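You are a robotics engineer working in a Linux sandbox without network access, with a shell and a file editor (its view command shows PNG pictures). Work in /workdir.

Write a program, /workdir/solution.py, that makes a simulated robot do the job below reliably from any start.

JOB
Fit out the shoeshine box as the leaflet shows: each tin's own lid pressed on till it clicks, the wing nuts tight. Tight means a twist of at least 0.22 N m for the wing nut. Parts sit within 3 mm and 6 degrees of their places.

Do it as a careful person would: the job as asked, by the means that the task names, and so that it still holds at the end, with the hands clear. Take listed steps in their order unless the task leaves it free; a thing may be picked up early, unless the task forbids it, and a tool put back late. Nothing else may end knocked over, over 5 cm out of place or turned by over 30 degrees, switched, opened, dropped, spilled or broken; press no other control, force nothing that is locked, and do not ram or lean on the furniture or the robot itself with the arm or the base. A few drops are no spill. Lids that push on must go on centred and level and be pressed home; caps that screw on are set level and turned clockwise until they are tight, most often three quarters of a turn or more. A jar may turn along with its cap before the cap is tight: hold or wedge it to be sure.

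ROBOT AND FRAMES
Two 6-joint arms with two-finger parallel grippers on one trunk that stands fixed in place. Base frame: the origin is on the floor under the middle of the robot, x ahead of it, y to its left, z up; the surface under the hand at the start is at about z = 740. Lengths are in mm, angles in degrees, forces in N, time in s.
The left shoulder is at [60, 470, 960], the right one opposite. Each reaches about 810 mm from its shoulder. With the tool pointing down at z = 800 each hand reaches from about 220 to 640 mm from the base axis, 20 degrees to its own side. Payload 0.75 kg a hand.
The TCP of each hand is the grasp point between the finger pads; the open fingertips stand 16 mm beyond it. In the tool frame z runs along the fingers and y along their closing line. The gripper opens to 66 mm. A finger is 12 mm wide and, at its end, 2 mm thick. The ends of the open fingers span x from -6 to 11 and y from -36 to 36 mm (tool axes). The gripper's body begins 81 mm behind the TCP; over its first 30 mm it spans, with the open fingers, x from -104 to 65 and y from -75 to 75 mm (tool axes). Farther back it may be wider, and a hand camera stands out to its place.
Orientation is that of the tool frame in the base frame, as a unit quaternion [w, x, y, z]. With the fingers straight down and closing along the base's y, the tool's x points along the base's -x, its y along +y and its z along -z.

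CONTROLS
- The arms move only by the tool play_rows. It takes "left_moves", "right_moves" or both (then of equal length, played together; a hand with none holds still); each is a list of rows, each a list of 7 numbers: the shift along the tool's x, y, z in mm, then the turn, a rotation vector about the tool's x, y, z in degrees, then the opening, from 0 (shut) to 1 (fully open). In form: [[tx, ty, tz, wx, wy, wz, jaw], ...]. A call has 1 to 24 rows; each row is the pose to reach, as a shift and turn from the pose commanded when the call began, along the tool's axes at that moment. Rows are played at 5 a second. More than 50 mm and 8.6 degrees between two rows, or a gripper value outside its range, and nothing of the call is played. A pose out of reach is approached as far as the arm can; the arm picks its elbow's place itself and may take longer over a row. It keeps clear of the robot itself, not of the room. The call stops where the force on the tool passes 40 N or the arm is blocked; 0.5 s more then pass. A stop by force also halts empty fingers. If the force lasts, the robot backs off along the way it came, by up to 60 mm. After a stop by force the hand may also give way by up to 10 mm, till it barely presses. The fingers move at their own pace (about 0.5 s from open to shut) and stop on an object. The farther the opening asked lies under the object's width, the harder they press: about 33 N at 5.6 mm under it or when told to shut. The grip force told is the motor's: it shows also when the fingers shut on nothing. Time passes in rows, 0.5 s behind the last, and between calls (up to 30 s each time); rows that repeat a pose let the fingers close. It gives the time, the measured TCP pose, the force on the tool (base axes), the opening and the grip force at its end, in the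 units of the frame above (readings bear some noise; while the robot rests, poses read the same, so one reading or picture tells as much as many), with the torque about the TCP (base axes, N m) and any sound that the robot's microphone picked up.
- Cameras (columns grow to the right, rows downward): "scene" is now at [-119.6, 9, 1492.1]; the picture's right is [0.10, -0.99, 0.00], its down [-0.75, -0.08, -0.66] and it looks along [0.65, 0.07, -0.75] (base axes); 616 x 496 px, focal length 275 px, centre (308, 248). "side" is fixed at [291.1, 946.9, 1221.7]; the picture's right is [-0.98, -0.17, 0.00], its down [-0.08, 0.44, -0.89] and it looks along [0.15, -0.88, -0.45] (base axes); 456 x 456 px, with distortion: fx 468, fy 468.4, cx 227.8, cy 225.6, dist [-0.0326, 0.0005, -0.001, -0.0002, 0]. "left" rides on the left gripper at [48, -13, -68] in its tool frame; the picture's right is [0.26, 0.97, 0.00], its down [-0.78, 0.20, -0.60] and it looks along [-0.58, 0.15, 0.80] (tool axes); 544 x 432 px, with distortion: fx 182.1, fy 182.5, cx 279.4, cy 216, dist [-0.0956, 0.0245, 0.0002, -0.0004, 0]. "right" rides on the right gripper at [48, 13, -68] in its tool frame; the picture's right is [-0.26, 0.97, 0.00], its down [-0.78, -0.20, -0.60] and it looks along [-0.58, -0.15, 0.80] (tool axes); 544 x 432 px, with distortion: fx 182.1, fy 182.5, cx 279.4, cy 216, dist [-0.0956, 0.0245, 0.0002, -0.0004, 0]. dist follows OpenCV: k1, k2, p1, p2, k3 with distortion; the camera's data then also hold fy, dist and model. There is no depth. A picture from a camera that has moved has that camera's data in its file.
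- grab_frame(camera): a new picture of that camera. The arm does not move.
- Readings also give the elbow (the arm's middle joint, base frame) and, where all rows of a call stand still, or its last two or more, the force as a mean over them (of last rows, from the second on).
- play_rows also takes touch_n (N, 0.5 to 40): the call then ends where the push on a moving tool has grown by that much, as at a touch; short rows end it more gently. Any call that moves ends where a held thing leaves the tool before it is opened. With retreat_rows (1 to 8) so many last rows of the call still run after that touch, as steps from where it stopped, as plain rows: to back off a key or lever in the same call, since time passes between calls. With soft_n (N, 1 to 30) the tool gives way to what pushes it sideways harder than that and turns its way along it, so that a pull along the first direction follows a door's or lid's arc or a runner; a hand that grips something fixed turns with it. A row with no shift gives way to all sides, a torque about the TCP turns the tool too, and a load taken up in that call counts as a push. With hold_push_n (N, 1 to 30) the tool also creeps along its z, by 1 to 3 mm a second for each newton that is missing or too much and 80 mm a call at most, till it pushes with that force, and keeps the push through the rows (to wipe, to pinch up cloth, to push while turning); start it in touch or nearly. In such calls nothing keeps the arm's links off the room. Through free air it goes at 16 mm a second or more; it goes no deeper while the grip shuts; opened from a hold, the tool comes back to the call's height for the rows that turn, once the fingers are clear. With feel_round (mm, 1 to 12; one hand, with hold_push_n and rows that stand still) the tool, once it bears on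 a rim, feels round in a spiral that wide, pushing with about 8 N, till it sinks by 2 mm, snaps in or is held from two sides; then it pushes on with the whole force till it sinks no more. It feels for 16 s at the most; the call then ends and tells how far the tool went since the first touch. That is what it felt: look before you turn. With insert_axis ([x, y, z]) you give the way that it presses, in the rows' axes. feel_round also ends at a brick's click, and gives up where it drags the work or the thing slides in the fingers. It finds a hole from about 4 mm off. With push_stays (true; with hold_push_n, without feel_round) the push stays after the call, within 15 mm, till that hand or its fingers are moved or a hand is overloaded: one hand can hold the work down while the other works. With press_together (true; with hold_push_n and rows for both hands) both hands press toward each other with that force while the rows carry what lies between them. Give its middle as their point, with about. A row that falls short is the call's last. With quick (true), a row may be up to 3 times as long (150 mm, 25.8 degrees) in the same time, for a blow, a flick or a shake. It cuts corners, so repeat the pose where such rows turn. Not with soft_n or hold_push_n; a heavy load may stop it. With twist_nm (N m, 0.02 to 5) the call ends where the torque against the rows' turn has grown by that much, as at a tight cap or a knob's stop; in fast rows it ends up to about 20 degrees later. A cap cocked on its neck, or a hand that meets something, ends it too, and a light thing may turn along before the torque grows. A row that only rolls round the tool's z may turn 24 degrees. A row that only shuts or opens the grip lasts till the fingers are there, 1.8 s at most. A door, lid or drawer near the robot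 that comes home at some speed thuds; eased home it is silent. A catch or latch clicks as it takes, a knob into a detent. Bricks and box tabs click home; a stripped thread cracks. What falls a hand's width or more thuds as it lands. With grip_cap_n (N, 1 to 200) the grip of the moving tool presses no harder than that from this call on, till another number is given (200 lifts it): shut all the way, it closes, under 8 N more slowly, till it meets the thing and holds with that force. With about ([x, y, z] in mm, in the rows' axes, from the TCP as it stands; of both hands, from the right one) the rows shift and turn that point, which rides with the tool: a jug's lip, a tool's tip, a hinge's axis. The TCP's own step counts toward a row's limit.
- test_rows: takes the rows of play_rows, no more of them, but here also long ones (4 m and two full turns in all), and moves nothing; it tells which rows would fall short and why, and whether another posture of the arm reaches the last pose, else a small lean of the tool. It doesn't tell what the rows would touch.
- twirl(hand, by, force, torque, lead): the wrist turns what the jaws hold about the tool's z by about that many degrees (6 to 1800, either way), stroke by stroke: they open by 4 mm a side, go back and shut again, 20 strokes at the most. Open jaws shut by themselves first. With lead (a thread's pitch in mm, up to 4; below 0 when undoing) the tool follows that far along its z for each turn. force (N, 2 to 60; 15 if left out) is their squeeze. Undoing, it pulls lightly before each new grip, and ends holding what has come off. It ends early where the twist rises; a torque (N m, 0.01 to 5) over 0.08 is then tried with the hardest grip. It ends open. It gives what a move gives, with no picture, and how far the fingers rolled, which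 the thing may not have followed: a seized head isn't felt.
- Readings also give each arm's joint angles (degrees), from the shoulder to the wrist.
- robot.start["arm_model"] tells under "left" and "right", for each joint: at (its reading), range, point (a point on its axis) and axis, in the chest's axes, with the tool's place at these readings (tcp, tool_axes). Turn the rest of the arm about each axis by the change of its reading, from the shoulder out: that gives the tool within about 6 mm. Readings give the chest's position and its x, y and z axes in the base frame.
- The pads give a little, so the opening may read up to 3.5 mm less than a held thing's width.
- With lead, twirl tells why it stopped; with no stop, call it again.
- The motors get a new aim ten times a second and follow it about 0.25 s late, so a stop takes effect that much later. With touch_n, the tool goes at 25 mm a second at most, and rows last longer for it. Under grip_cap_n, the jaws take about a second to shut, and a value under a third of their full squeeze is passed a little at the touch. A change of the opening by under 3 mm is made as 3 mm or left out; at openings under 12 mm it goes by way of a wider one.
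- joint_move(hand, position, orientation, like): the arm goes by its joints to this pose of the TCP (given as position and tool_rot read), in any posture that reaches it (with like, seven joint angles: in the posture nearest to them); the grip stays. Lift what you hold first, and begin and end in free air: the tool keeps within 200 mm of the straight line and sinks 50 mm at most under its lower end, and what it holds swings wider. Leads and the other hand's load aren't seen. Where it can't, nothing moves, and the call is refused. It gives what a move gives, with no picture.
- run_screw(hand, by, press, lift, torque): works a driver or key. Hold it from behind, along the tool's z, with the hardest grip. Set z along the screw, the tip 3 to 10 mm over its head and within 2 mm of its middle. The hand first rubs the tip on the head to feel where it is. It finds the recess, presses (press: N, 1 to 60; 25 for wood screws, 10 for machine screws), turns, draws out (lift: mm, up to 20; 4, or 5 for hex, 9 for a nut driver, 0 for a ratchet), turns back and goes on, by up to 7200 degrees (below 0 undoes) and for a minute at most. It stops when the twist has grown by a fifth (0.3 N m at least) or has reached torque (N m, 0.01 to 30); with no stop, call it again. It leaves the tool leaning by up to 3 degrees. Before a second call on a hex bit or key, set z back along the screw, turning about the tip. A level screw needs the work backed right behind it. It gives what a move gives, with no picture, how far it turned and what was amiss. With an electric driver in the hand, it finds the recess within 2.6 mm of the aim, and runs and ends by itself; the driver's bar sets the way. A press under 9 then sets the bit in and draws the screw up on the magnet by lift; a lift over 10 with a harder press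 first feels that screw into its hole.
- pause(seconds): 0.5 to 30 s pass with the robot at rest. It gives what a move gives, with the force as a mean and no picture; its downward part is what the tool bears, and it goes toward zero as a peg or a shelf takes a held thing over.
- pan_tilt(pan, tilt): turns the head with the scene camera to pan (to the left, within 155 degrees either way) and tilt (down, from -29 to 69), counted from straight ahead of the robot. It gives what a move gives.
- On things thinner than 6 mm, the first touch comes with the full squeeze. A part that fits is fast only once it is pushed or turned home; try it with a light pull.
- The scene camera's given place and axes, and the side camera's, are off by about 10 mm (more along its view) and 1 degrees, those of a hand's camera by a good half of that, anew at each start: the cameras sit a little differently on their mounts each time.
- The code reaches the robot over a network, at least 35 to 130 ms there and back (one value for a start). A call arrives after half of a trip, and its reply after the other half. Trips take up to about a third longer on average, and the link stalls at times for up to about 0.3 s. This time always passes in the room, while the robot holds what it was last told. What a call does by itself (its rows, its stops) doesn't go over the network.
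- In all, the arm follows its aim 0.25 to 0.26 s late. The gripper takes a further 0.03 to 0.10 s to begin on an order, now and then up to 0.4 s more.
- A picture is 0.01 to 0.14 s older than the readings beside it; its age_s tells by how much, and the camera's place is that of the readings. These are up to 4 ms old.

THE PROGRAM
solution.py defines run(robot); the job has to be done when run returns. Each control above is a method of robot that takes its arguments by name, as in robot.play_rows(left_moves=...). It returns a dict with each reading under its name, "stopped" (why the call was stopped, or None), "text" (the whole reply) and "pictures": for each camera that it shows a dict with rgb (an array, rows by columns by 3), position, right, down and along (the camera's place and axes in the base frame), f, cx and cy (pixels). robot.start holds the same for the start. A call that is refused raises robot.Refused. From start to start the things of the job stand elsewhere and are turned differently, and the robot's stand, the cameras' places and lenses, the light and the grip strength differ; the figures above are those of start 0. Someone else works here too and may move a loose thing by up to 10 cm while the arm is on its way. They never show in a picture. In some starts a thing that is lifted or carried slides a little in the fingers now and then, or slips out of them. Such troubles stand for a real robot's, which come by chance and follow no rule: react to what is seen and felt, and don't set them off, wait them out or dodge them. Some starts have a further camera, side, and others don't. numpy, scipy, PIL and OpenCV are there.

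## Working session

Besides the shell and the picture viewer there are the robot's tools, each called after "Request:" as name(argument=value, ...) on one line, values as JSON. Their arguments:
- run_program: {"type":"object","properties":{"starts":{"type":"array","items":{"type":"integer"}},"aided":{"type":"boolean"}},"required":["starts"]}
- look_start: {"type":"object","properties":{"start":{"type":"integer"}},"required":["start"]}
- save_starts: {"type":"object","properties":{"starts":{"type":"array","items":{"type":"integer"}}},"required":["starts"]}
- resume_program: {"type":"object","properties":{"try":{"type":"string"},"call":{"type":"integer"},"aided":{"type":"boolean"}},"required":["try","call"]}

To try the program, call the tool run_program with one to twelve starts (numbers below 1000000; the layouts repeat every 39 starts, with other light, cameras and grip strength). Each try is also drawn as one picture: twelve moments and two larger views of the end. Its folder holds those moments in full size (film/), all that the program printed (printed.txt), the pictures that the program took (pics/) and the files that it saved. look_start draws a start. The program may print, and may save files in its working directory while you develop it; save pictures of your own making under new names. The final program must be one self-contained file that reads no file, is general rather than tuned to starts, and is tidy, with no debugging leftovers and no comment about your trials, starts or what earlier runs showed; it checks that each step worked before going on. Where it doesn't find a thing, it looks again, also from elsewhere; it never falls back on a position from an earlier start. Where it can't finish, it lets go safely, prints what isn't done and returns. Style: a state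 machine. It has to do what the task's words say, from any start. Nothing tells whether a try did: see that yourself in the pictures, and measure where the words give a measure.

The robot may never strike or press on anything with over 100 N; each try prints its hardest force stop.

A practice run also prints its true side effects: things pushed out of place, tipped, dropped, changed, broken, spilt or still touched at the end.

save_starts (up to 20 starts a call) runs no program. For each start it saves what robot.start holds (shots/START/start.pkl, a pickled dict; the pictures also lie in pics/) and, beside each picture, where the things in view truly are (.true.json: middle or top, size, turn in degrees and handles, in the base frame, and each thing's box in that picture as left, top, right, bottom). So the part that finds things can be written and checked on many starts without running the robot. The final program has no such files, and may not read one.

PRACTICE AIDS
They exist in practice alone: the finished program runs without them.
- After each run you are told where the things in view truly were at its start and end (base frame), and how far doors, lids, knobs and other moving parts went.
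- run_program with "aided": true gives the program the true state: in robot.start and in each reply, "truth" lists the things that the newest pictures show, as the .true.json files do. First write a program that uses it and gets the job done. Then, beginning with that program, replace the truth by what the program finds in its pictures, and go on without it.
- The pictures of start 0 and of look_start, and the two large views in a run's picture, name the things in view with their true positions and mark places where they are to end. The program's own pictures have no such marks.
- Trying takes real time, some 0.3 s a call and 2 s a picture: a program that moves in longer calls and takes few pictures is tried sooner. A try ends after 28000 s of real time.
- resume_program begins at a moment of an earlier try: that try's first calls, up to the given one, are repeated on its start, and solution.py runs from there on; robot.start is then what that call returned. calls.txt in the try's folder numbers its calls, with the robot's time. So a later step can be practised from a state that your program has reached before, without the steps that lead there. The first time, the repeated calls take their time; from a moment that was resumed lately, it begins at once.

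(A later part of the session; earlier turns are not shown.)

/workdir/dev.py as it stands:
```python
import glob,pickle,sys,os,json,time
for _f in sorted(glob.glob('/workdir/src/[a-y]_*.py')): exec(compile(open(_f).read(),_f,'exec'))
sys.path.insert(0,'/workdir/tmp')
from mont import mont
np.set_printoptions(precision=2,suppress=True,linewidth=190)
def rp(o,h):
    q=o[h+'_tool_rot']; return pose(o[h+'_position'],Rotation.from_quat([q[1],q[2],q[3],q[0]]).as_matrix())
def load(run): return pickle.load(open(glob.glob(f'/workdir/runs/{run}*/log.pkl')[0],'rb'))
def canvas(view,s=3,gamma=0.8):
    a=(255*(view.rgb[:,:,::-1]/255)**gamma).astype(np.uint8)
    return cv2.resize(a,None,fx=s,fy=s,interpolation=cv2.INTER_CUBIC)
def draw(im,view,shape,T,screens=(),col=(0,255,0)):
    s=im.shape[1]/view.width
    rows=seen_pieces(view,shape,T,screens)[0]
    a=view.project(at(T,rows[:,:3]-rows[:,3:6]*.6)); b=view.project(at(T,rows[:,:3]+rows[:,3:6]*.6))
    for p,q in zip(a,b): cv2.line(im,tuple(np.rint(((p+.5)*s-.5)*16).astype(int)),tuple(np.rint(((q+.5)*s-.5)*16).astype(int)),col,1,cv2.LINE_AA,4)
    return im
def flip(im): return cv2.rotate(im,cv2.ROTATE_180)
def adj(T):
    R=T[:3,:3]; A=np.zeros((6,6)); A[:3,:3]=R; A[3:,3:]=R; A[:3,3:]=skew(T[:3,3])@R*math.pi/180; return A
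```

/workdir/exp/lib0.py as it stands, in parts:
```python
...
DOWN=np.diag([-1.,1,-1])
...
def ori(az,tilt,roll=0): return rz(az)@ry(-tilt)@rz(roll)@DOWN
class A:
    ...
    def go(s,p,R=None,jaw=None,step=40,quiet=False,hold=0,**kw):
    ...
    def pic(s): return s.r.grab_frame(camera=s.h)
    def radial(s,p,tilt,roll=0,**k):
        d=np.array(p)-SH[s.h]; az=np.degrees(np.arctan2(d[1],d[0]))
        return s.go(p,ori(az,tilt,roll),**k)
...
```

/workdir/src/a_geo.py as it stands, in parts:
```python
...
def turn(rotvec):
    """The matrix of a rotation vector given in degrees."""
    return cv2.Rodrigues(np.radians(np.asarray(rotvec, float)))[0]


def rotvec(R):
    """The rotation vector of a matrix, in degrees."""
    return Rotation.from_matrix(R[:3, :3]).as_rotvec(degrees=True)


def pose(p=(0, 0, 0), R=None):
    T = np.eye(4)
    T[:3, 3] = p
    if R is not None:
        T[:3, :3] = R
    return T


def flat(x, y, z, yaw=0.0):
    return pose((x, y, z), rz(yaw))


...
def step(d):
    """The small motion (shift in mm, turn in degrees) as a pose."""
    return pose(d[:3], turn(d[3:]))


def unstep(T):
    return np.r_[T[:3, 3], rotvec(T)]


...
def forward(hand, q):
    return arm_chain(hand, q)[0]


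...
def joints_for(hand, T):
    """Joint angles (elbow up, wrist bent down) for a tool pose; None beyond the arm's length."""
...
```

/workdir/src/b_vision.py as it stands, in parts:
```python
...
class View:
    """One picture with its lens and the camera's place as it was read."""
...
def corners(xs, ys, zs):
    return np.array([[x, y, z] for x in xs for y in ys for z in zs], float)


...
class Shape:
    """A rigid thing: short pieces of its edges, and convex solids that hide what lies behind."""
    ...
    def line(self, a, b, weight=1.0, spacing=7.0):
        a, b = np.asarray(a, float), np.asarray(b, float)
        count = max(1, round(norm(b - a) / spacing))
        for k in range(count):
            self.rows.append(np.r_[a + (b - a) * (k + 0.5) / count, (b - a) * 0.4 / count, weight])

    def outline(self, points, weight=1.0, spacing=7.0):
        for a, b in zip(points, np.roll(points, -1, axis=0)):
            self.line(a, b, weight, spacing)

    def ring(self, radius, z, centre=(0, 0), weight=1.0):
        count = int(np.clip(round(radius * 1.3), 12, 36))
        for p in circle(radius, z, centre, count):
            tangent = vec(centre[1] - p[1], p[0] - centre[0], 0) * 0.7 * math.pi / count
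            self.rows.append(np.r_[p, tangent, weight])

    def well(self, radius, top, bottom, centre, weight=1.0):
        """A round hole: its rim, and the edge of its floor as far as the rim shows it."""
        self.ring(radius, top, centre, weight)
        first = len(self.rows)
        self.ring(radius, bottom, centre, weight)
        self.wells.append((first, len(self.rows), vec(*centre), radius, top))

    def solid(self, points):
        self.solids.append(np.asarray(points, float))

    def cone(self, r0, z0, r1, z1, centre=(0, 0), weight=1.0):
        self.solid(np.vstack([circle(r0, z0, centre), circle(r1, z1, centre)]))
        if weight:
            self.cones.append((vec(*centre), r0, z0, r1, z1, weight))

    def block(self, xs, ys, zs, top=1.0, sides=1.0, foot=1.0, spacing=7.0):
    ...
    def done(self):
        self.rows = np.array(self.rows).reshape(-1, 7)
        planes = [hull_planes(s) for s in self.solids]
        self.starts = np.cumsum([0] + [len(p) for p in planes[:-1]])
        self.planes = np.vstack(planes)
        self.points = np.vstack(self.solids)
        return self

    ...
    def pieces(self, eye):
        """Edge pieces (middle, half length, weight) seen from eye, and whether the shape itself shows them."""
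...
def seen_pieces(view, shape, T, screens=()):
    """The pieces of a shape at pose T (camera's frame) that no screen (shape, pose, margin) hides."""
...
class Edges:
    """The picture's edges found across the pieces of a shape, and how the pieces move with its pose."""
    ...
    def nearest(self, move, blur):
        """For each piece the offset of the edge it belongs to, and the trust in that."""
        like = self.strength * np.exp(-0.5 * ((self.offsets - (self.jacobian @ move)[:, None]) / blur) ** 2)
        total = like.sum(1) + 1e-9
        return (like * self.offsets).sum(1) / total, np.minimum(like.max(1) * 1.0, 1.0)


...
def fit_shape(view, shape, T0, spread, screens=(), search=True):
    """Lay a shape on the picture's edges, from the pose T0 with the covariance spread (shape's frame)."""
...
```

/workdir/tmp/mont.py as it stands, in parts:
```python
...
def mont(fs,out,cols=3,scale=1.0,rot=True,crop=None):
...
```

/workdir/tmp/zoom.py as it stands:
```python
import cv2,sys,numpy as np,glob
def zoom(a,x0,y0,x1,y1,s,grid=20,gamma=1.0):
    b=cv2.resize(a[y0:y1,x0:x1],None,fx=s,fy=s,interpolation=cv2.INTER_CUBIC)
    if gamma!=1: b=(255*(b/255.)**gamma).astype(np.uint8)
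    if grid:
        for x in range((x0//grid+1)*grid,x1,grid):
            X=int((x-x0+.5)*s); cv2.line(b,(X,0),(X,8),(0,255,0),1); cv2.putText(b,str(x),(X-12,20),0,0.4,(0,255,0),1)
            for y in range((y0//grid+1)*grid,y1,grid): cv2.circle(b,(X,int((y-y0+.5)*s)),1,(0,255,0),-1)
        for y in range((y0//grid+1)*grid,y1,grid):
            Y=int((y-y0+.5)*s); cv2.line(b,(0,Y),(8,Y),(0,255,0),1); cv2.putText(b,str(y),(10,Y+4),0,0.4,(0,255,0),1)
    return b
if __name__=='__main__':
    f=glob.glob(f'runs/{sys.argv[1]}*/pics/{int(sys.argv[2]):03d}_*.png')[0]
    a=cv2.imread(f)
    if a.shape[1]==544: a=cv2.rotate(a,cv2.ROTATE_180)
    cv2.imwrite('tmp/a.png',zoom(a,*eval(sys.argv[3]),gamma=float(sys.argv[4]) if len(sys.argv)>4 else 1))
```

```bash
cd /workdir; cat >> dev.py <<'E'
def refine(build,P,free,items,iters=6,verbose=True,blurs=(1.5,1.2,1.0,0.8,0.7,0.7)):
    """items: list of dict(view,T,screens[,spread]); refines params P[free] and poses jointly"""
    for it in range(iters):
        shape=build(**P); alt=[]
        for n in free:
            Q=dict(P); Q[n]+=0.003; alt.append(build(**Q))
        n=len(free); H=np.eye(n)/3.0**2; g=np.zeros(n); keep=[]; tot=0; cnt=0
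        for I in items:
            v,T=I['view'],I['T']
            rows,idx=seen_pieces(v,shape,T,I.get('screens',()))
            if len(rows)<6: keep.append(None); continue
            e=Edges(v,rows,T,4); eye=inv(T)[:3,3]
            base=shape.pieces(eye)[0]
            Jp=[]
            for a in alt:
                r2=a.pieces(eye)[0] if len(a.cones) else a.rows
                Jp.append(((r2[idx,:3]-rows[:,:3])/0.003*e.slopes).sum(1) if len(r2)==len(base) else np.zeros(len(rows)))
            Jp=np.array(Jp).T.reshape(len(rows),n)
            off,tr=e.nearest(np.zeros(6),blurs[min(it,len(blurs)-1)]); w=tr*e.weights/0.7**2
            A=(e.jacobian*w[:,None]).T@e.jacobian+np.linalg.inv(I.get('spread',np.eye(6)*25)); B=(e.jacobian*w[:,None]).T@Jp; b=(e.jacobian*w[:,None]).T@off
            if 'T0' in I: b=b-np.linalg.inv(I['spread'])@unstep(inv(I['T0'])@T)
            Ai=np.linalg.inv(A); H+=(Jp*w[:,None]).T@Jp-B.T@Ai@B; g+=(Jp*w[:,None]).T@off-B.T@Ai@b; keep.append((Ai,B,b))
            tot+=tr@e.weights; cnt+=e.weights.sum()
        d=np.linalg.solve(H,g)*1.3
        for k,nm in enumerate(free): P[nm]+=d[k]
        for I,K in zip(items,keep):
            if K: I['T']=I['T']@step(K[0]@(K[2]-K[1]@d))
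    sd=np.sqrt(np.diag(np.linalg.inv(H)))
    if verbose: print('score %.3f'%(tot/cnt),' '.join(f'{n}={P[n]:.2f}({s:.2f})' for n,s in zip(free,sd)))
    return P
E
cat > tmp/boxm.py <<'E'
from dev import *
BP=dict(L=153,W=86,H=44,t=10,te=10,zg=122,wg=26,wb=76,zd=11,zf=6,px=96,py=40,pr=28.5,bx=96,by=39,br=20,dx=21,dy=39,dr=6,sx=148,sr=4,sz=150,
        rx=48,rg=2.6,rw=6.6,rd=6,rz=42,eg=2.6,ew=6.6,ed=8,ez=42,ey=0,df=6)
def box(L,W,H,t,te,zg,wg,wb,zd,zf,px,py,pr,bx,by,br,dx,dy,dr,sx,sr,sz,rx,rg,rw,rd,rz,eg,ew,ed,ez,ey,df):
    s=Shape()
    s.outline([(-L,-W,0),(L,-W,0),(L,W,0),(-L,W,0)])
    s.outline([(-L+te,-W+t,zd),(L-te,-W+t,zd),(L-te,W-t,zd),(-L+te,W-t,zd)])
    for a in (-1,1):
        s.solid(corners((-L,L),(a*W,a*(W-t)),(0,H)))
        s.line((-L,a*W,H),(L,a*W,H)); s.line((-L+te,a*(W-t),H),(L-te,a*(W-t),H))
        s.solid(np.vstack([corners((a*L,a*(L-te)),(-wb,wb),(0,H)),corners((a*L,a*(L-te)),(-wg,wg),(zg,))]))
        s.cone(sr,zg,sr,sz,(a*sx,0)); s.ring(sr,sz,(a*sx,0))
        s.outline([(a*L,-wg,zg),(a*L,wg,zg),(a*(L-te),wg,zg),(a*(L-te),-wg,zg)])
        s.well(br,zd,zf,(a*bx,by)); s.well(dr,zd,df,(a*dx,dy))
        for b in (-1,1):
            s.line((a*L,b*W,0),(a*L,b*W,H)); s.line((a*(L-te),b*(W-t),zd),(a*(L-te),b*(W-t),H))
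            s.line((a*L,b*W,H),(a*L,b*wb,H))
            for x in (L,L-te): s.line((a*x,b*wb,H),(a*x,b*wg,zg))
            s.block((a*(L-te),a*(L-te-ed)),(ey+b*eg,ey+b*ew),(zd,ez),foot=0)
            for c in (-1,1): s.block((a*rx+c*rg,a*rx+c*rw),(b*(W-t),b*(W-t-rd)),(zd,rz),foot=0)
    for x in (-px,0,px): s.well(pr,zd,zf,(x,-py))
    return s.done()
def finger_screen(width):
    s=Shape()
    for a in (-1,1):
        w=width/2
        s.solid(np.vstack([corners((-8,12),(a*(w-1),a*(w+4)),(17,)),corners((-22,22),(a*(w-1),a*(w+38)),(-40,-80))]))
    return s.done()
def mount(hand):
    s=SIDE[hand]
    return pose((48,13*s,-68),Rotation.from_matrix(np.column_stack([[-0.26*s,0.97,0],[-0.78,-0.2*s,-0.6],[-0.58,-0.15*s,0.8]])).as_matrix())
if __name__=='__main__':
    L=load('006'); items=[]
    sh=box(**BP); F=finger_screen(66)
    for i,(n,k,o) in enumerate(L):
        if n=='play_rows': last=o
        if n=='grab_frame' and k['camera']!='scene' and i<54:
            h=k['camera']; v=View(o['pictures'][h]); T0=inv(v.read)@flat(513,-46,740,-88)
            if i in(5,30): print(inv(rp(last,h))@v.read)
            A=adj(inv(T0)); spread=A@np.diag([8,8,8,3,3,3.])**2@A.T
            scr=[(F,inv(mount(h)),1.0)]
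            t=time.time(); f=fit_shape(v,sh,T0,spread,scr)
            C=flat(513,-46,740,-88)@inv(f.T)
            print(i,h,'%.2f %.0f'%(f.score,f.amount),unstep(inv(v.read)@C),'%.2fs'%(time.time()-t))
            items.append(dict(view=v,T=f.T,screens=scr,i=i,h=h,score=f.score,q=np.delete(last[h+'_joint angles'],2)))
    pickle.dump(items,open('tmp/items.pkl','wb'))
    mont([flip(draw(canvas(I['view'],1),I['view'],sh,I['T'],I['screens'])) for I in items],'tmp/a.png',5,0.72,rot=False,crop=(0,100,544,432))
E
./py tmp/boxm.py
```

```text
[[ -0.26  -0.78  -0.58  46.61]
 [  0.97  -0.21  -0.15  12.88]
 [  0.    -0.6    0.8  -67.94]
 [  0.     0.     0.     1.  ]]
5 right 0.75 351 [-0.58  4.23 -4.73  2.53  0.65 -3.04] 0.12s
7 right 0.78 416 [ 1.98  4.06 -1.95  0.92 -0.08 -4.43] 0.10s
9 right 0.74 466 [ 2.25  2.94 -1.33  1.15 -0.56 -4.55] 0.09s
11 right 0.61 567 [ 0.17  1.66 -2.64  2.35  0.94 -3.52] 0.09s
13 right 0.70 487 [-2.4  -3.08 -5.18  1.75  3.22 -1.52] 0.09s
15 right 0.54 484 [-0.7   3.1  -0.07  1.71  0.18 -4.02] 0.09s
17 right 0.64 479 [ 0.4   2.08  0.67  0.68  0.39 -4.3 ] 0.10s
19 right 0.70 443 [ 4.12  0.19  1.71 -1.14  0.32 -4.48] 0.10s
21 right 0.80 244 [ 0.81  1.04 -5.11  2.11  1.81 -2.38] 0.10s
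23 right 0.76 184 [-0.78  2.57 -4.38  1.78  1.12 -3.73] 0.09s
25 right 0.75 303 [ 1.92  4.22 -2.84  1.56  0.01 -4.45] 0.08s
27 right 0.83 294 [ 1.91  3.98 -0.78  0.93 -0.12 -4.  ] 0.10s
[[  0.25  -0.77  -0.58  47.48]
 [  0.97   0.2    0.15 -12.6 ]
 [  0.    -0.6    0.8  -68.5 ]
 [  0.     0.     0.     1.  ]]
30 left 0.78 379 [ 1.53  6.83  5.54  1.41  2.03 -6.35] 0.10s
32 left 0.76 445 [-4.2  13.34  8.55  2.49  3.61 -4.75] 0.09s
34 left 0.74 487 [-4.33 13.91  9.66  1.95  4.62 -5.47] 0.10s
36 left 0.67 546 [ 1.1   9.06  8.8   1.39  3.22 -6.58] 0.11s
38 left 0.71 468 [-0.26  0.12  4.59 -0.92  2.51 -7.19] 0.10s
40 left 0.60 443 [-2.65 12.73 11.08  1.4   4.44 -5.81] 0.09s
42 left 0.62 492 [-6.09 14.91 11.42  1.66  4.8  -5.53] 0.10s
44 left 0.72 463 [-9.51 11.51 11.02  1.2   4.97 -4.23] 0.10s
46 left 0.79 281 [ 1.37  5.87  6.56 -0.06  1.24 -6.62] 0.08s
48 left 0.69 218 [-0.6  11.22  7.95  1.65  2.32 -6.33] 0.07s
50 left 0.77 327 [-4.92 14.38  7.95  1.97  4.87 -5.58] 0.10s
52 left 0.82 308 [-2.83 12.42  9.46  2.65  3.5  -4.95] 0.09s
```

View /workdir/tmp/a.png

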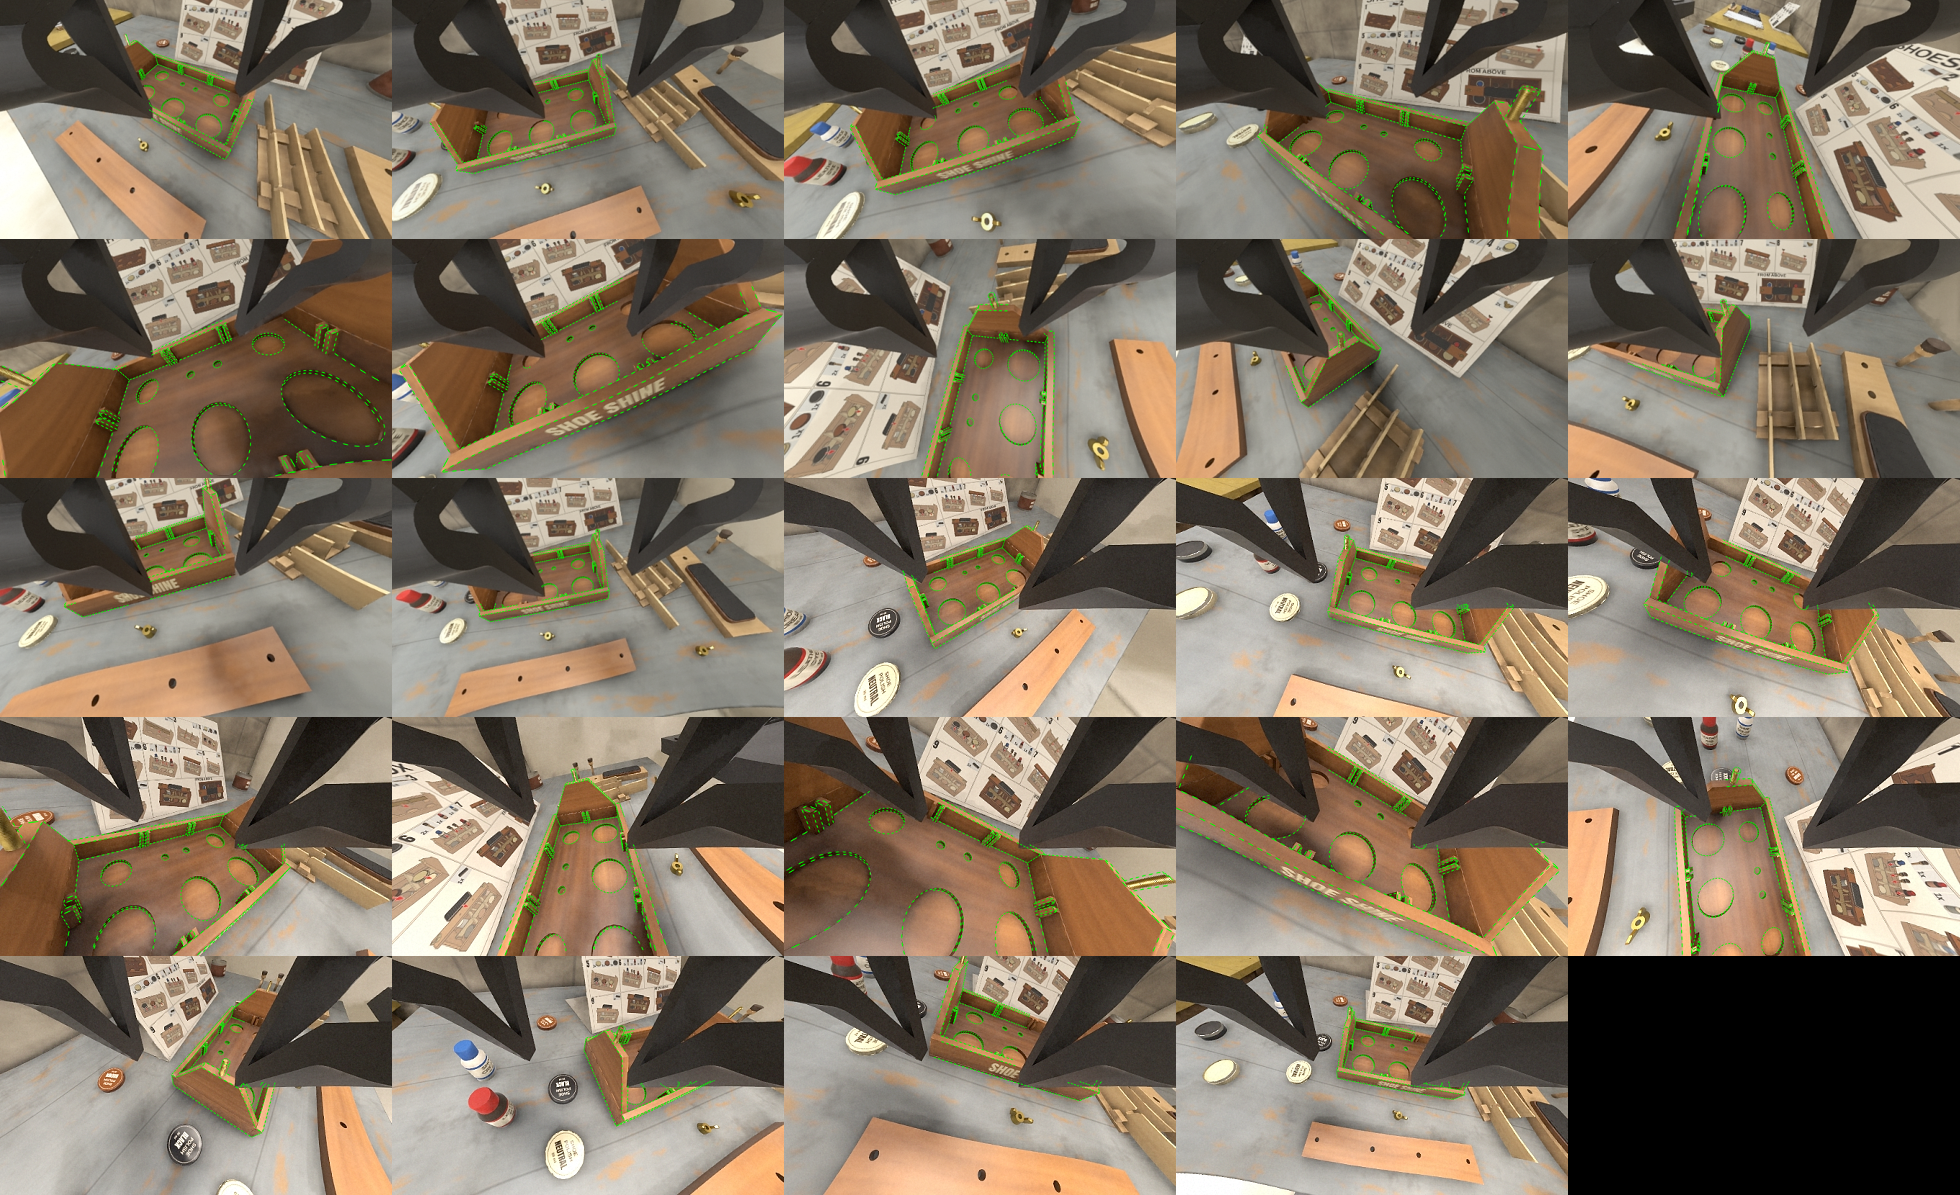

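```bash
cd /workdir; cat > tmp/b2.py <<'E'
from boxm import *
items=pickle.load(open('tmp/items.pkl','rb'))
free=[k for k in BP if k not in('L',)]
for r in range(3): refine(box,BP,free,items,iters=6,blurs=(2.5,2,1.5,1.2,1,.8) if r==0 else (1,.8,.7))
pickle.dump((BP,items),open('tmp/items2.pkl','wb'))
sh=box(**BP)
I=items[3]; a=flip(draw(canvas(I['view'],4,.7),I['view'],sh,I['T'],I['screens']))[760:,400:]
I=items[17]; b=flip(draw(canvas(I['view'],4,.7),I['view'],sh,I['T'],I['screens']))[760:,:-400]
cv2.imwrite('tmp/a.png',np.vstack([a,b]))
E
time ./py tmp/b2.py
```

```text
score 0.829 W=85.63(0.05) H=43.32(0.14) t=9.65(0.03) te=9.88(0.05) zg=121.42(0.17) wg=25.59(0.08) wb=75.65(0.10) zd=11.88(0.15) zf=5.89(0.17) px=94.91(0.05) py=39.07(0.04) pr=28.18(0.03) bx=94.93(0.08) by=38.81(0.08) br=19.73(0.05) dx=21.02(0.12) dy=38.84(0.14) dr=5.66(0.10) sx=147.77(0.09) sr=2.61(0.04) sz=148.57(0.22) rx=47.02(0.04) rg=2.22(0.05) rw=8.52(0.05) rd=5.71(0.06) rz=42.85(0.17) eg=2.35(0.07) ew=8.39(0.07) ed=8.74(0.08) ez=42.57(0.20) ey=0.22(0.08) df=6.07(0.34)
score 0.828 W=85.65(0.05) H=43.36(0.14) t=9.62(0.03) te=9.87(0.05) zg=121.40(0.17) wg=25.59(0.08) wb=75.64(0.10) zd=11.88(0.15) zf=5.72(0.16) px=94.92(0.05) py=39.01(0.04) pr=28.22(0.03) bx=94.95(0.08) by=38.93(0.08) br=19.80(0.05) dx=21.02(0.12) dy=38.88(0.13) dr=5.75(0.09) sx=147.94(0.08) sr=2.63(0.04) sz=148.81(0.22) rx=46.98(0.04) rg=2.34(0.05) rw=8.58(0.05) rd=5.93(0.05) rz=43.40(0.17) eg=2.47(0.06) ew=8.49(0.06) ed=8.90(0.07) ez=43.49(0.20) ey=0.11(0.07) df=5.95(0.32)
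score 0.828 W=85.66(0.05) H=43.37(0.14) t=9.62(0.03) te=9.86(0.05) zg=121.42(0.17) wg=25.58(0.08) wb=75.65(0.10) zd=11.88(0.15) zf=5.72(0.16) px=94.93(0.05) py=39.01(0.04) pr=28.22(0.03) bx=94.95(0.08) by=38.94(0.08) br=19.81(0.05) dx=21.02(0.12) dy=38.89(0.13) dr=5.75(0.09) sx=147.95(0.08) sr=2.64(0.04) sz=149.17(0.21) rx=46.98(0.04) rg=2.37(0.05) rw=8.58(0.05) rd=5.93(0.05) rz=43.41(0.17) eg=2.44(0.06) ew=8.47(0.06) ed=8.93(0.07) ez=43.67(0.20) ey=0.08(0.07) df=5.95(0.32)
real	1m0.478s
user	0m49.688s
sys	0m10.428s
```

View /workdir/tmp/a.png

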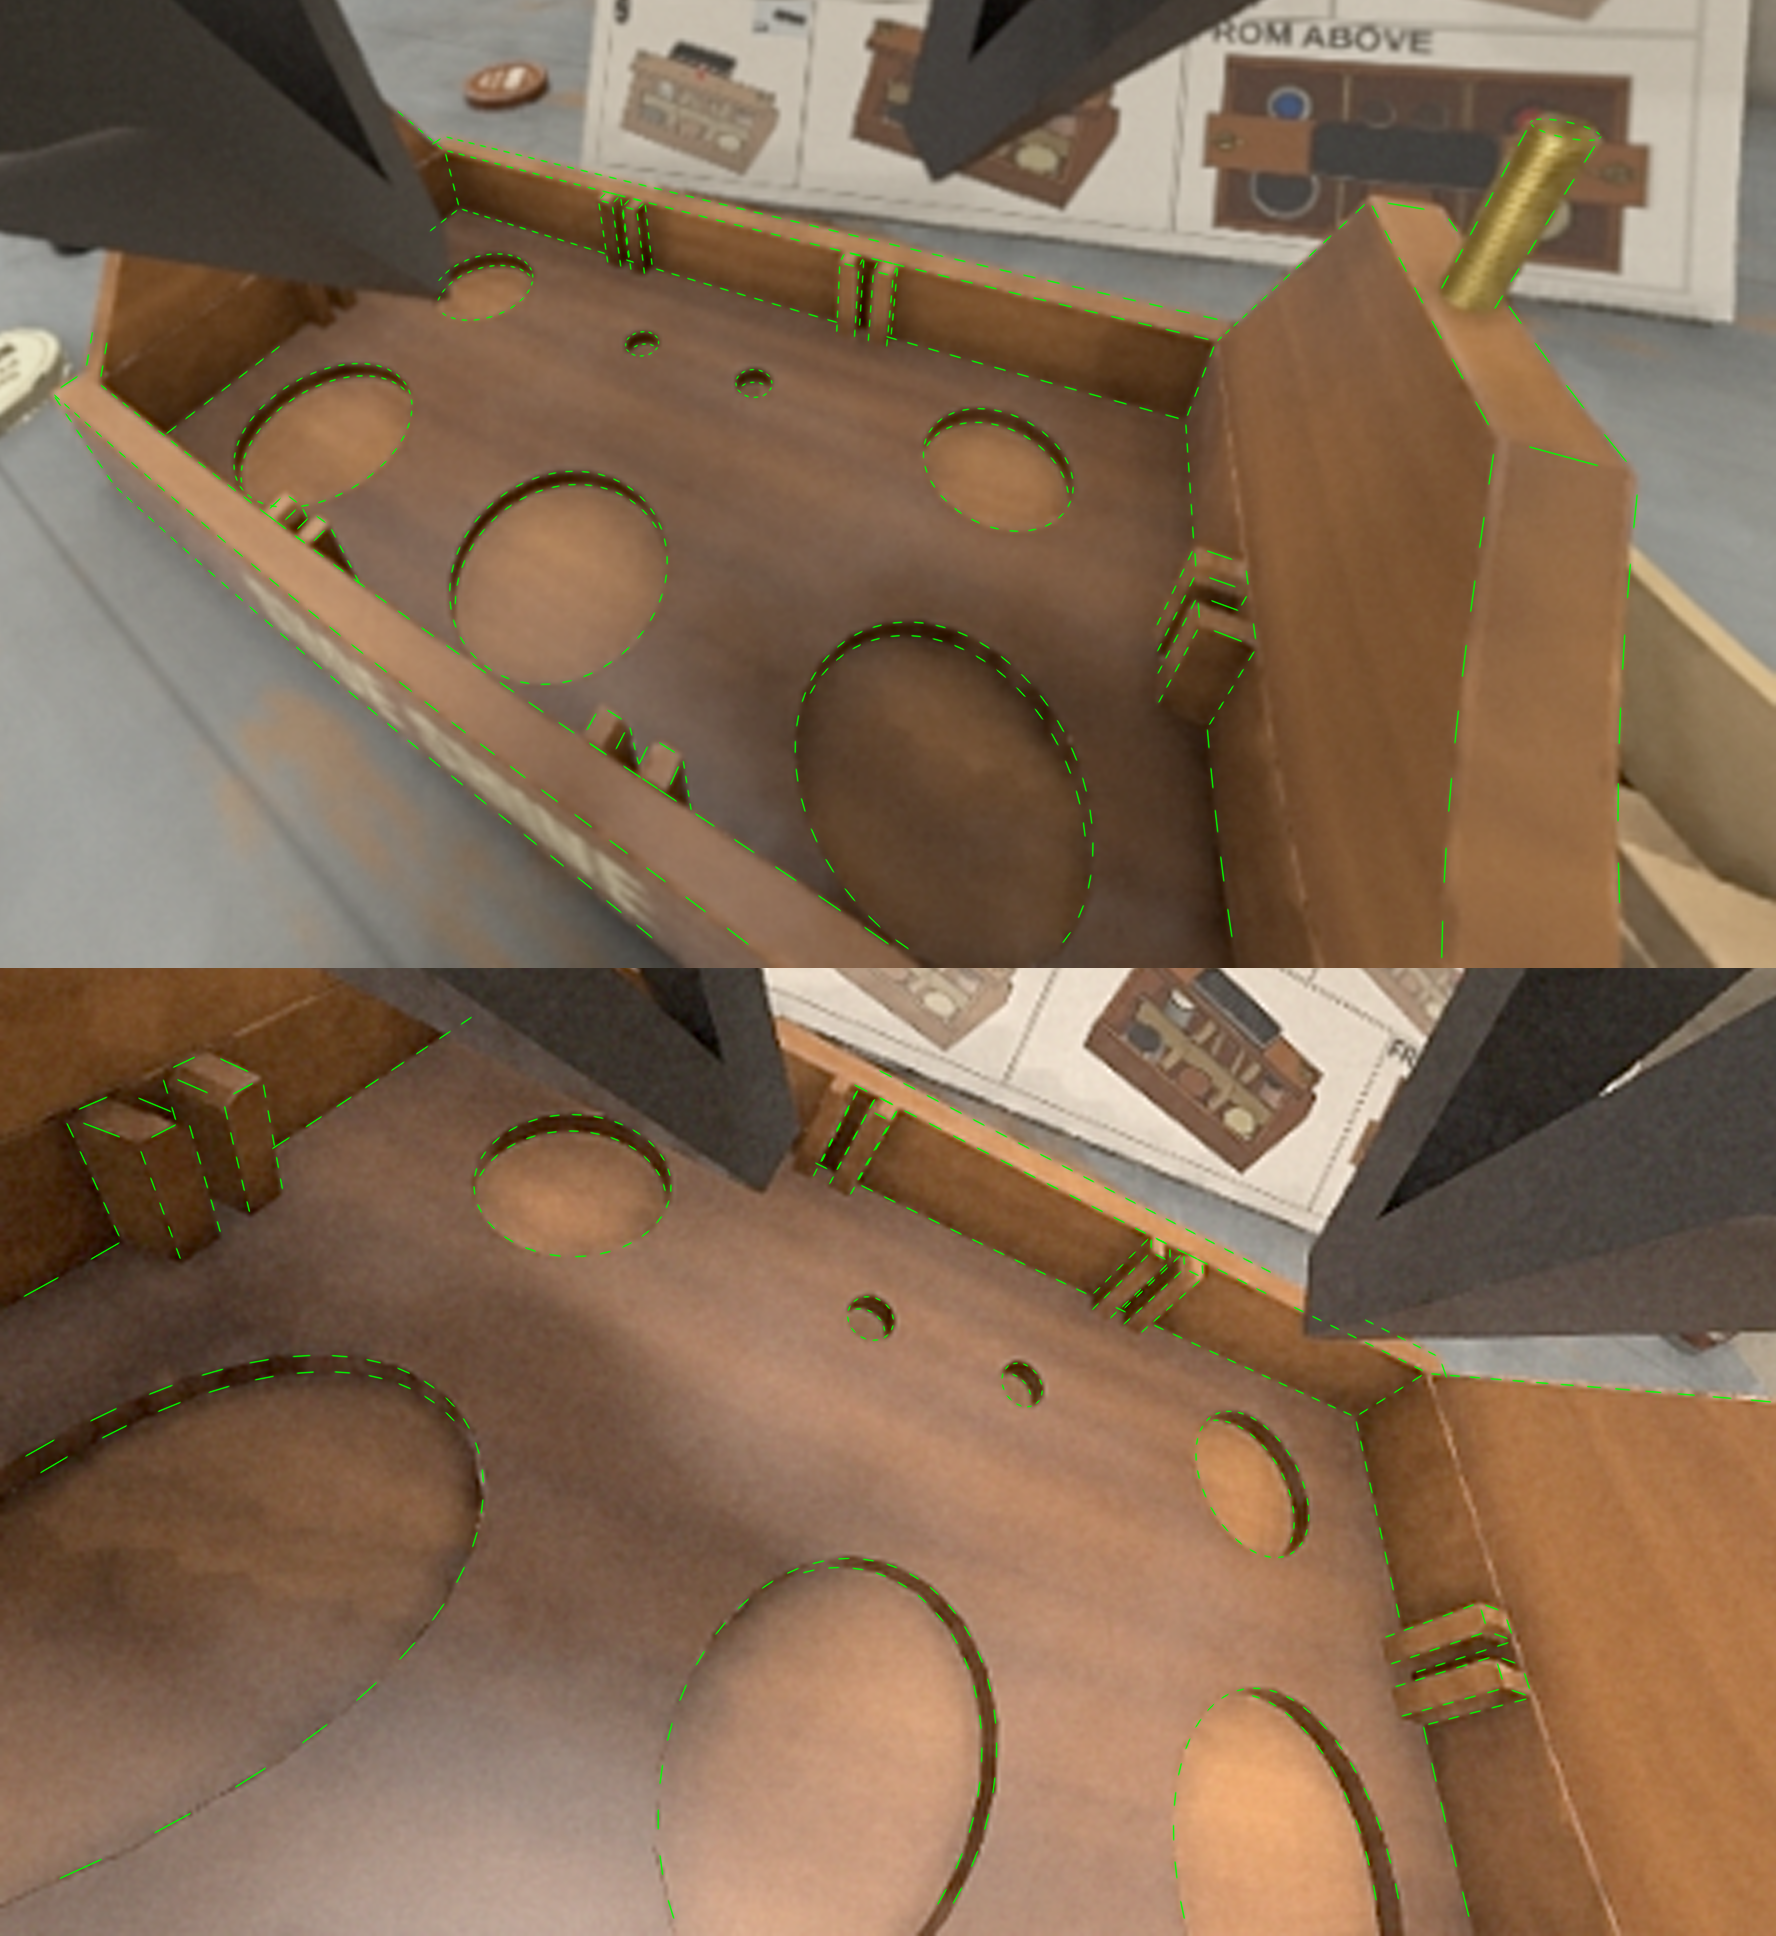

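```bash
cd /workdir
cat > tmp/e1.py <<'E'
from boxm import *
from scipy.optimize import least_squares
BP,items=pickle.load(open('tmp/items2.pkl','rb'))
L=load('006')
B=flat(513,-46,740,-88)
for h in SIDE:
    its=[I for I in items if I['h']==h]
    for I in its:
        I['tool']=rp(L[I['i']-1][2],h); I['C']=B@inv(I['T'])
    M0=np.mean([unstep(inv(mount(h))@inv(I['tool'])@I['view'].read) for I in its],0); M=mount(h)@step(M0)
    print(h,M, np.std([unstep(inv(M)@inv(I['tool'])@I['view'].read) for I in its],0))
    for I in its:
        I['q']=joints_for(h,I['view'].read@inv(M))
        Tt=I['C']@inv(M); Tr=I['view'].read@inv(M)
        print(I['q'].round(0),'dq',joints_for(h,Tt)-I['q'] if joints_for(h,Tt) is not None else None,'base',np.r_[Tt[:3,3]-Tr[:3,3],rotvec(Tt[:3,:3]@Tr[:3,:3].T)],'tool',unstep(inv(Tr)@Tt))
    for mode in ('joint','rot+shift','joint+base'):
        def res(z):
            out=[]
            for I in its:
                if mode=='joint': T=forward(h,I['q']+z[:6])
                elif mode=='joint+base': T=step(z[12:18])@forward(h,I['q']+z[:6])
                else:
                    T=forward(h,I['q']); T=pose(T[:3,3]+z[:3],turn(z[3:6])@T[:3,:3])
                out.append(unstep(inv(T@M@step(z[6:12]))@I['C'])*[1,1,1,3,3,3])
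            return np.r_[np.ravel(out),z*0.05]
        r=least_squares(res,np.zeros(18)); print(mode,r.x,'rms',(r.fun[:-18].reshape(-1,6)/[1,1,1,3,3,3]).std(0))
E
./py tmp/e1.py
```

```text
left [[  0.26  -0.78  -0.58  47.89]
 [  0.97   0.21   0.15 -12.44]
 [  0.    -0.6    0.8  -68.63]
 [  0.     0.     0.     1.  ]] [0.25 0.3  0.29 0.07 0.07 0.06]
[51. 30. 65.  0. 74.  0.] dq [-1.63  1.72 -2.52  2.77  1.32  3.9 ] base [ 8.09 -0.43 -2.06 -1.72  3.02  5.69] tool [-5.05  5.98  2.94  2.4   0.56 -6.19]
[51. 31. 65.  0. 74. 45.] dq [-2.18  1.77 -2.69  2.63  1.75  3.03] base [11.94  4.   -1.89 -1.33  2.97  5.36] tool [-11.2    5.47   2.58   0.95   2.12  -5.82]
[52. 34. 72.  0. 48. 45.] dq [-2.14  1.65 -3.21  3.09  2.71  3.15] base [13.8   4.77  0.13 -1.75  4.12  5.76] tool [-12.82   6.76   1.82   0.26   1.82  -7.06]
[49. 38. 68.  0. 44.  0.] dq [-1.39  2.14 -4.27  2.96  2.78  3.94] base [11.22 -1.16  1.03 -2.66  4.05  5.53] tool [-7.77  7.61  3.14  1.46  0.67 -7.18]
[ 49.  38.  64.   0.  50. -60.] dq [-0.76  1.55 -2.69  3.21  1.74  4.48] base [ 2.72 -3.98 -1.18 -2.93  4.4   5.31] tool [-2.32  2.91  3.29  1.64 -1.53 -7.15]
[48. 48. 60.  0. 38. 40.] dq [-1.94  2.2  -4.67  3.49  3.44  3.05] base [15.29  4.7   0.55 -2.68  4.44  5.35] tool [-13.81   7.39   3.28   0.3    1.48  -7.29]
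[52. 46. 67.  1. 38. 49.] dq [-2.06  1.79 -3.74  3.33  2.78  2.92] base [15.87  4.4   0.32 -2.16  4.07  5.76] tool [-15.3    5.47   2.69   0.18   1.41  -7.24]
[ 45.  40.  54.   0.  62. 100.] dq [-2.29  0.83 -0.86  3.21  1.23  2.91] base [ 9.52 11.29 -4.66 -2.24  3.91  5.22] tool [-15.01   0.33   3.78  -1.5    1.7   -6.51]
[ 35.  37.  56.   1.  78. -40.] dq [-0.79  2.77 -4.65  2.76  2.5   4.71] base [ 5.64 -5.9  -1.45 -2.4   2.58  5.49] tool [-6.96  3.65  2.65  2.43 -1.11 -5.95]
[37. 23. 83.  1. 65. -1.] dq [-1.63  2.54 -3.97  2.77  2.25  3.7 ] base [11.47 -2.09 -0.82 -2.05  2.66  5.96] tool [-10.14   5.32   2.34   2.3    0.83  -6.39]
[55. 25. 95.  0. 39. 45.] dq [-2.39  1.17 -2.36  3.43  2.36  2.35] base [13.57  4.17  0.5  -1.24  3.8   6.25] tool [-12.56   6.56   0.97   0.21   1.8   -7.2 ]
[55. 23. 71.  0. 76. 45.] dq [-2.44  1.42 -1.53  2.81  0.9   2.86] base [11.95  4.09 -4.06 -1.2   3.14  5.45] tool [-10.55   6.65   4.53   1.09   2.22  -5.91]
joint [-1.41  0.08 -0.52  2.9   1.26  3.15 -2.84  4.5   8.98 -0.12  0.48 -0.54  0.    0.    0.    0.    0.    0.  ] rms [1.28 1.28 1.32 0.21 0.12 0.17]
rot+shift [ 3.08  6.19  2.87 -1.24  2.76  0.94 -6.81  3.09 10.61 -0.53  3.12 -3.69  0.    0.    0.    0.    0.    0.  ] rms [1.01 0.99 0.83 0.22 0.32 0.18]
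joint+base [-0.58 -0.24 -0.07  2.44  1.04  4.37 -4.09  2.7  10.13 -0.36  0.6  -0.65  1.34  8.76  3.12 -0.01  0.28 -0.49] rms [0.63 0.69 0.79 0.09 0.12 0.11]
right [[ -0.26  -0.78  -0.58  47.23]
 [  0.97  -0.21  -0.15  12.68]
 [  0.    -0.6    0.8  -67.93]
 [  0.     0.     0.     1.  ]] [0.4  0.23 0.31 0.07 0.05 0.08]
[44. 17. 88.  0. 66.  0.] dq [ 0.42  0.69 -1.66 -0.86  3.38 -2.34] base [-3.17 -2.22  2.   -2.52  0.93  2.93] tool [ 3.45  0.57 -2.6   0.7   2.42 -3.08]
[44. 17. 88.  0. 66. 45.] dq [ 0.13  1.4  -2.57 -0.64  3.45 -3.26] base [ 0.82 -0.64  1.19 -2.38  0.89  3.5 ] tool [-0.98 -0.48 -1.15  1.98  1.27 -3.63]
[46. 21. 95.  0. 38. 45.] dq [ 0.15  0.96 -2.45 -0.91  4.21 -2.64] base [-0.16 -1.22  0.41 -3.29  0.51  2.93] tool [-0.01 -1.02 -0.8   2.26  1.59 -3.46]
[42. 26. 90.  0. 35.  0.] dq [ 0.38  0.43 -1.16 -1.21  2.94 -2.16] base [-3.11 -1.45 -1.59 -3.08  0.19  2.77] tool [ 3.64  1.   -0.23  0.51  2.21 -3.47]
[ 42.  24.  86.   0.  41. -60.] dq [-0.01 -0.05  0.4  -0.73  1.57 -2.73] base [-3.8  -5.99 -4.59 -2.72  0.12  2.67] tool [ 5.74  6.14  0.84 -1.44  1.36 -3.26]
[42. 35. 84.  1. 26. 39.] dq [ 0.22  0.66 -2.03 -1.14  3.65 -2.44] base [-0.83 -0.23 -0.63 -3.26  0.1   2.81] tool [ 1.01 -0.34  0.09  1.74  1.53 -3.63]
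[46. 33. 90.  0. 28. 49.] dq [ 0.08  0.84 -2.3  -1.07  3.52 -2.72] base [ 1.42 -0.05 -0.13 -3.02 -0.15  3.05] tool [-1.3  -0.1   0.57  1.87  1.01 -3.73]
[ 38.  27.  78.   0.  52. 100.] dq [-0.31  1.66 -3.32 -0.23  3.94 -4.  ] base [ 3.54 -1.9  -0.09 -2.76  0.73  3.45] tool [-3.38  2.06  0.71  2.22 -0.61 -3.84]
[ 26.  26.  74.   1.  70. -40.] dq [ 0.48 -0.14 -0.07 -0.98  1.96 -2.23] base [-6.22 -1.91  0.6  -1.94  0.99  2.85] tool [ 4.13  4.79 -1.66 -0.51  1.88 -3.01]
[27. 14. 97.  1. 60. -1.] dq [ 0.51  0.56 -1.42 -0.96  2.84 -2.76] base [-2.72 -0.28  1.97 -2.05  1.16  3.58] tool [ 2.2   1.04 -2.34  0.7   2.01 -3.72]
[ 48.  14. 114.  -0.  32.  45.] dq [ 0.1   0.7  -2.41 -0.22  4.44 -3.4 ] base [-0.38 -0.01  2.37 -2.92  0.85  3.44] tool [-0.22  0.61 -2.31  1.96  1.92 -3.68]
[48. 10. 92.  0. 70. 45.] dq [ 0.07  1.66 -2.68 -0.55  3.37 -2.98] base [ 1.71 -0.03  0.89 -2.39  0.87  3.12] tool [-1.79 -0.03 -0.7   1.99  1.36 -3.23]
joint [-0.28  0.76 -1.09 -0.45  2.36 -0.6   2.65  1.04 -2.59  0.09  1.45 -2.49  0.    0.    0.    0.    0.    0.  ] rms [0.54 0.88 0.83 0.19 0.2  0.19]
rot+shift [ 0.96 -4.31 -3.29 -1.63  1.4  -0.26  1.94  0.76 -3.38 -0.03  1.95 -3.09  0.    0.    0.    0.    0.    0.  ] rms [0.84 1.08 1.38 0.18 0.24 0.22]
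joint+base [ 0.95 -0.25 -0.21 -0.45  1.77 -0.48  2.77 -0.54 -1.08 -0.03  1.47 -2.45  0.66 -8.16  1.13 -0.56  0.63 -1.08] rms [0.6  0.64 0.67 0.18 0.22 0.16]
```

```bash
cd /workdir; cat > exp/e2.py <<'E'
def main(robot):
    L=A(robot,'left'); R=A(robot,'right')
    L.go([300,450,1050],DOWN); R.go([300,-450,1050],DOWN)
    # fingers against the pale wall / table
    for arm,p in((L,(480,60,960)),(R,(520,-200,960))):
        arm.radial(p,35,0)
        for j in (1,.8,.6,.4,.2,0):
            arm.go(arm.p,jaw=j,hold=3,quiet=True); arm.pic()
        arm.go([300,450*(1 if arm is L else -1),1050],DOWN,jaw=1)
    # mutual views of the grippers
    R.go([330,-110,930],DOWN)
    L.go([330,200,950],ori(-90,40),jaw=1); L.pic()
    for roll in (45,90,135):
        R.go([330,-110,930],ori(0,0,roll)); L.pic()
    R.go([330,-110,930],ori(0,0,0))
    for roll in (-45,-90):
        R.go([330,-110,930],ori(0,0,roll)); L.pic()
    L.go([330,60,950],ori(-90,60),jaw=1)
    for roll in (-90,-45,0,45,90,135,180):
        R.go([330,-110,930],ori(0,0,roll)); L.pic()
    L.go([300,450,1050],DOWN)
    R.go([330,-110,930],ori(0,0,90))
    R.go([432,-130,830],ori(0,0,90),jaw=.6); R.pic()
    R.go([432,-130,775],step=15); R.pic()
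    R.go([432,-130,775],jaw=0,hold=3); R.pic()
    for k in range(1,7):
        R.go([432-8*k,-130,775],step=4)
    R.pic()
    for k in range(1,4):
        R.go([432-48,-130,775],ori(0,0,90+5*k),hold=1)
    R.pic()
    for k in range(1,5):
        R.go([432-48,-130,775+6*k],hold=1)
    R.pic()
    R.go([432-48,-130,775],hold=1)
    R.go(R.p,jaw=.6,hold=3)
    R.go(R.p+[0,0,100])
E
cat exp/lib0.py exp/e2.py > solution.py
```

```text
(no output)
```

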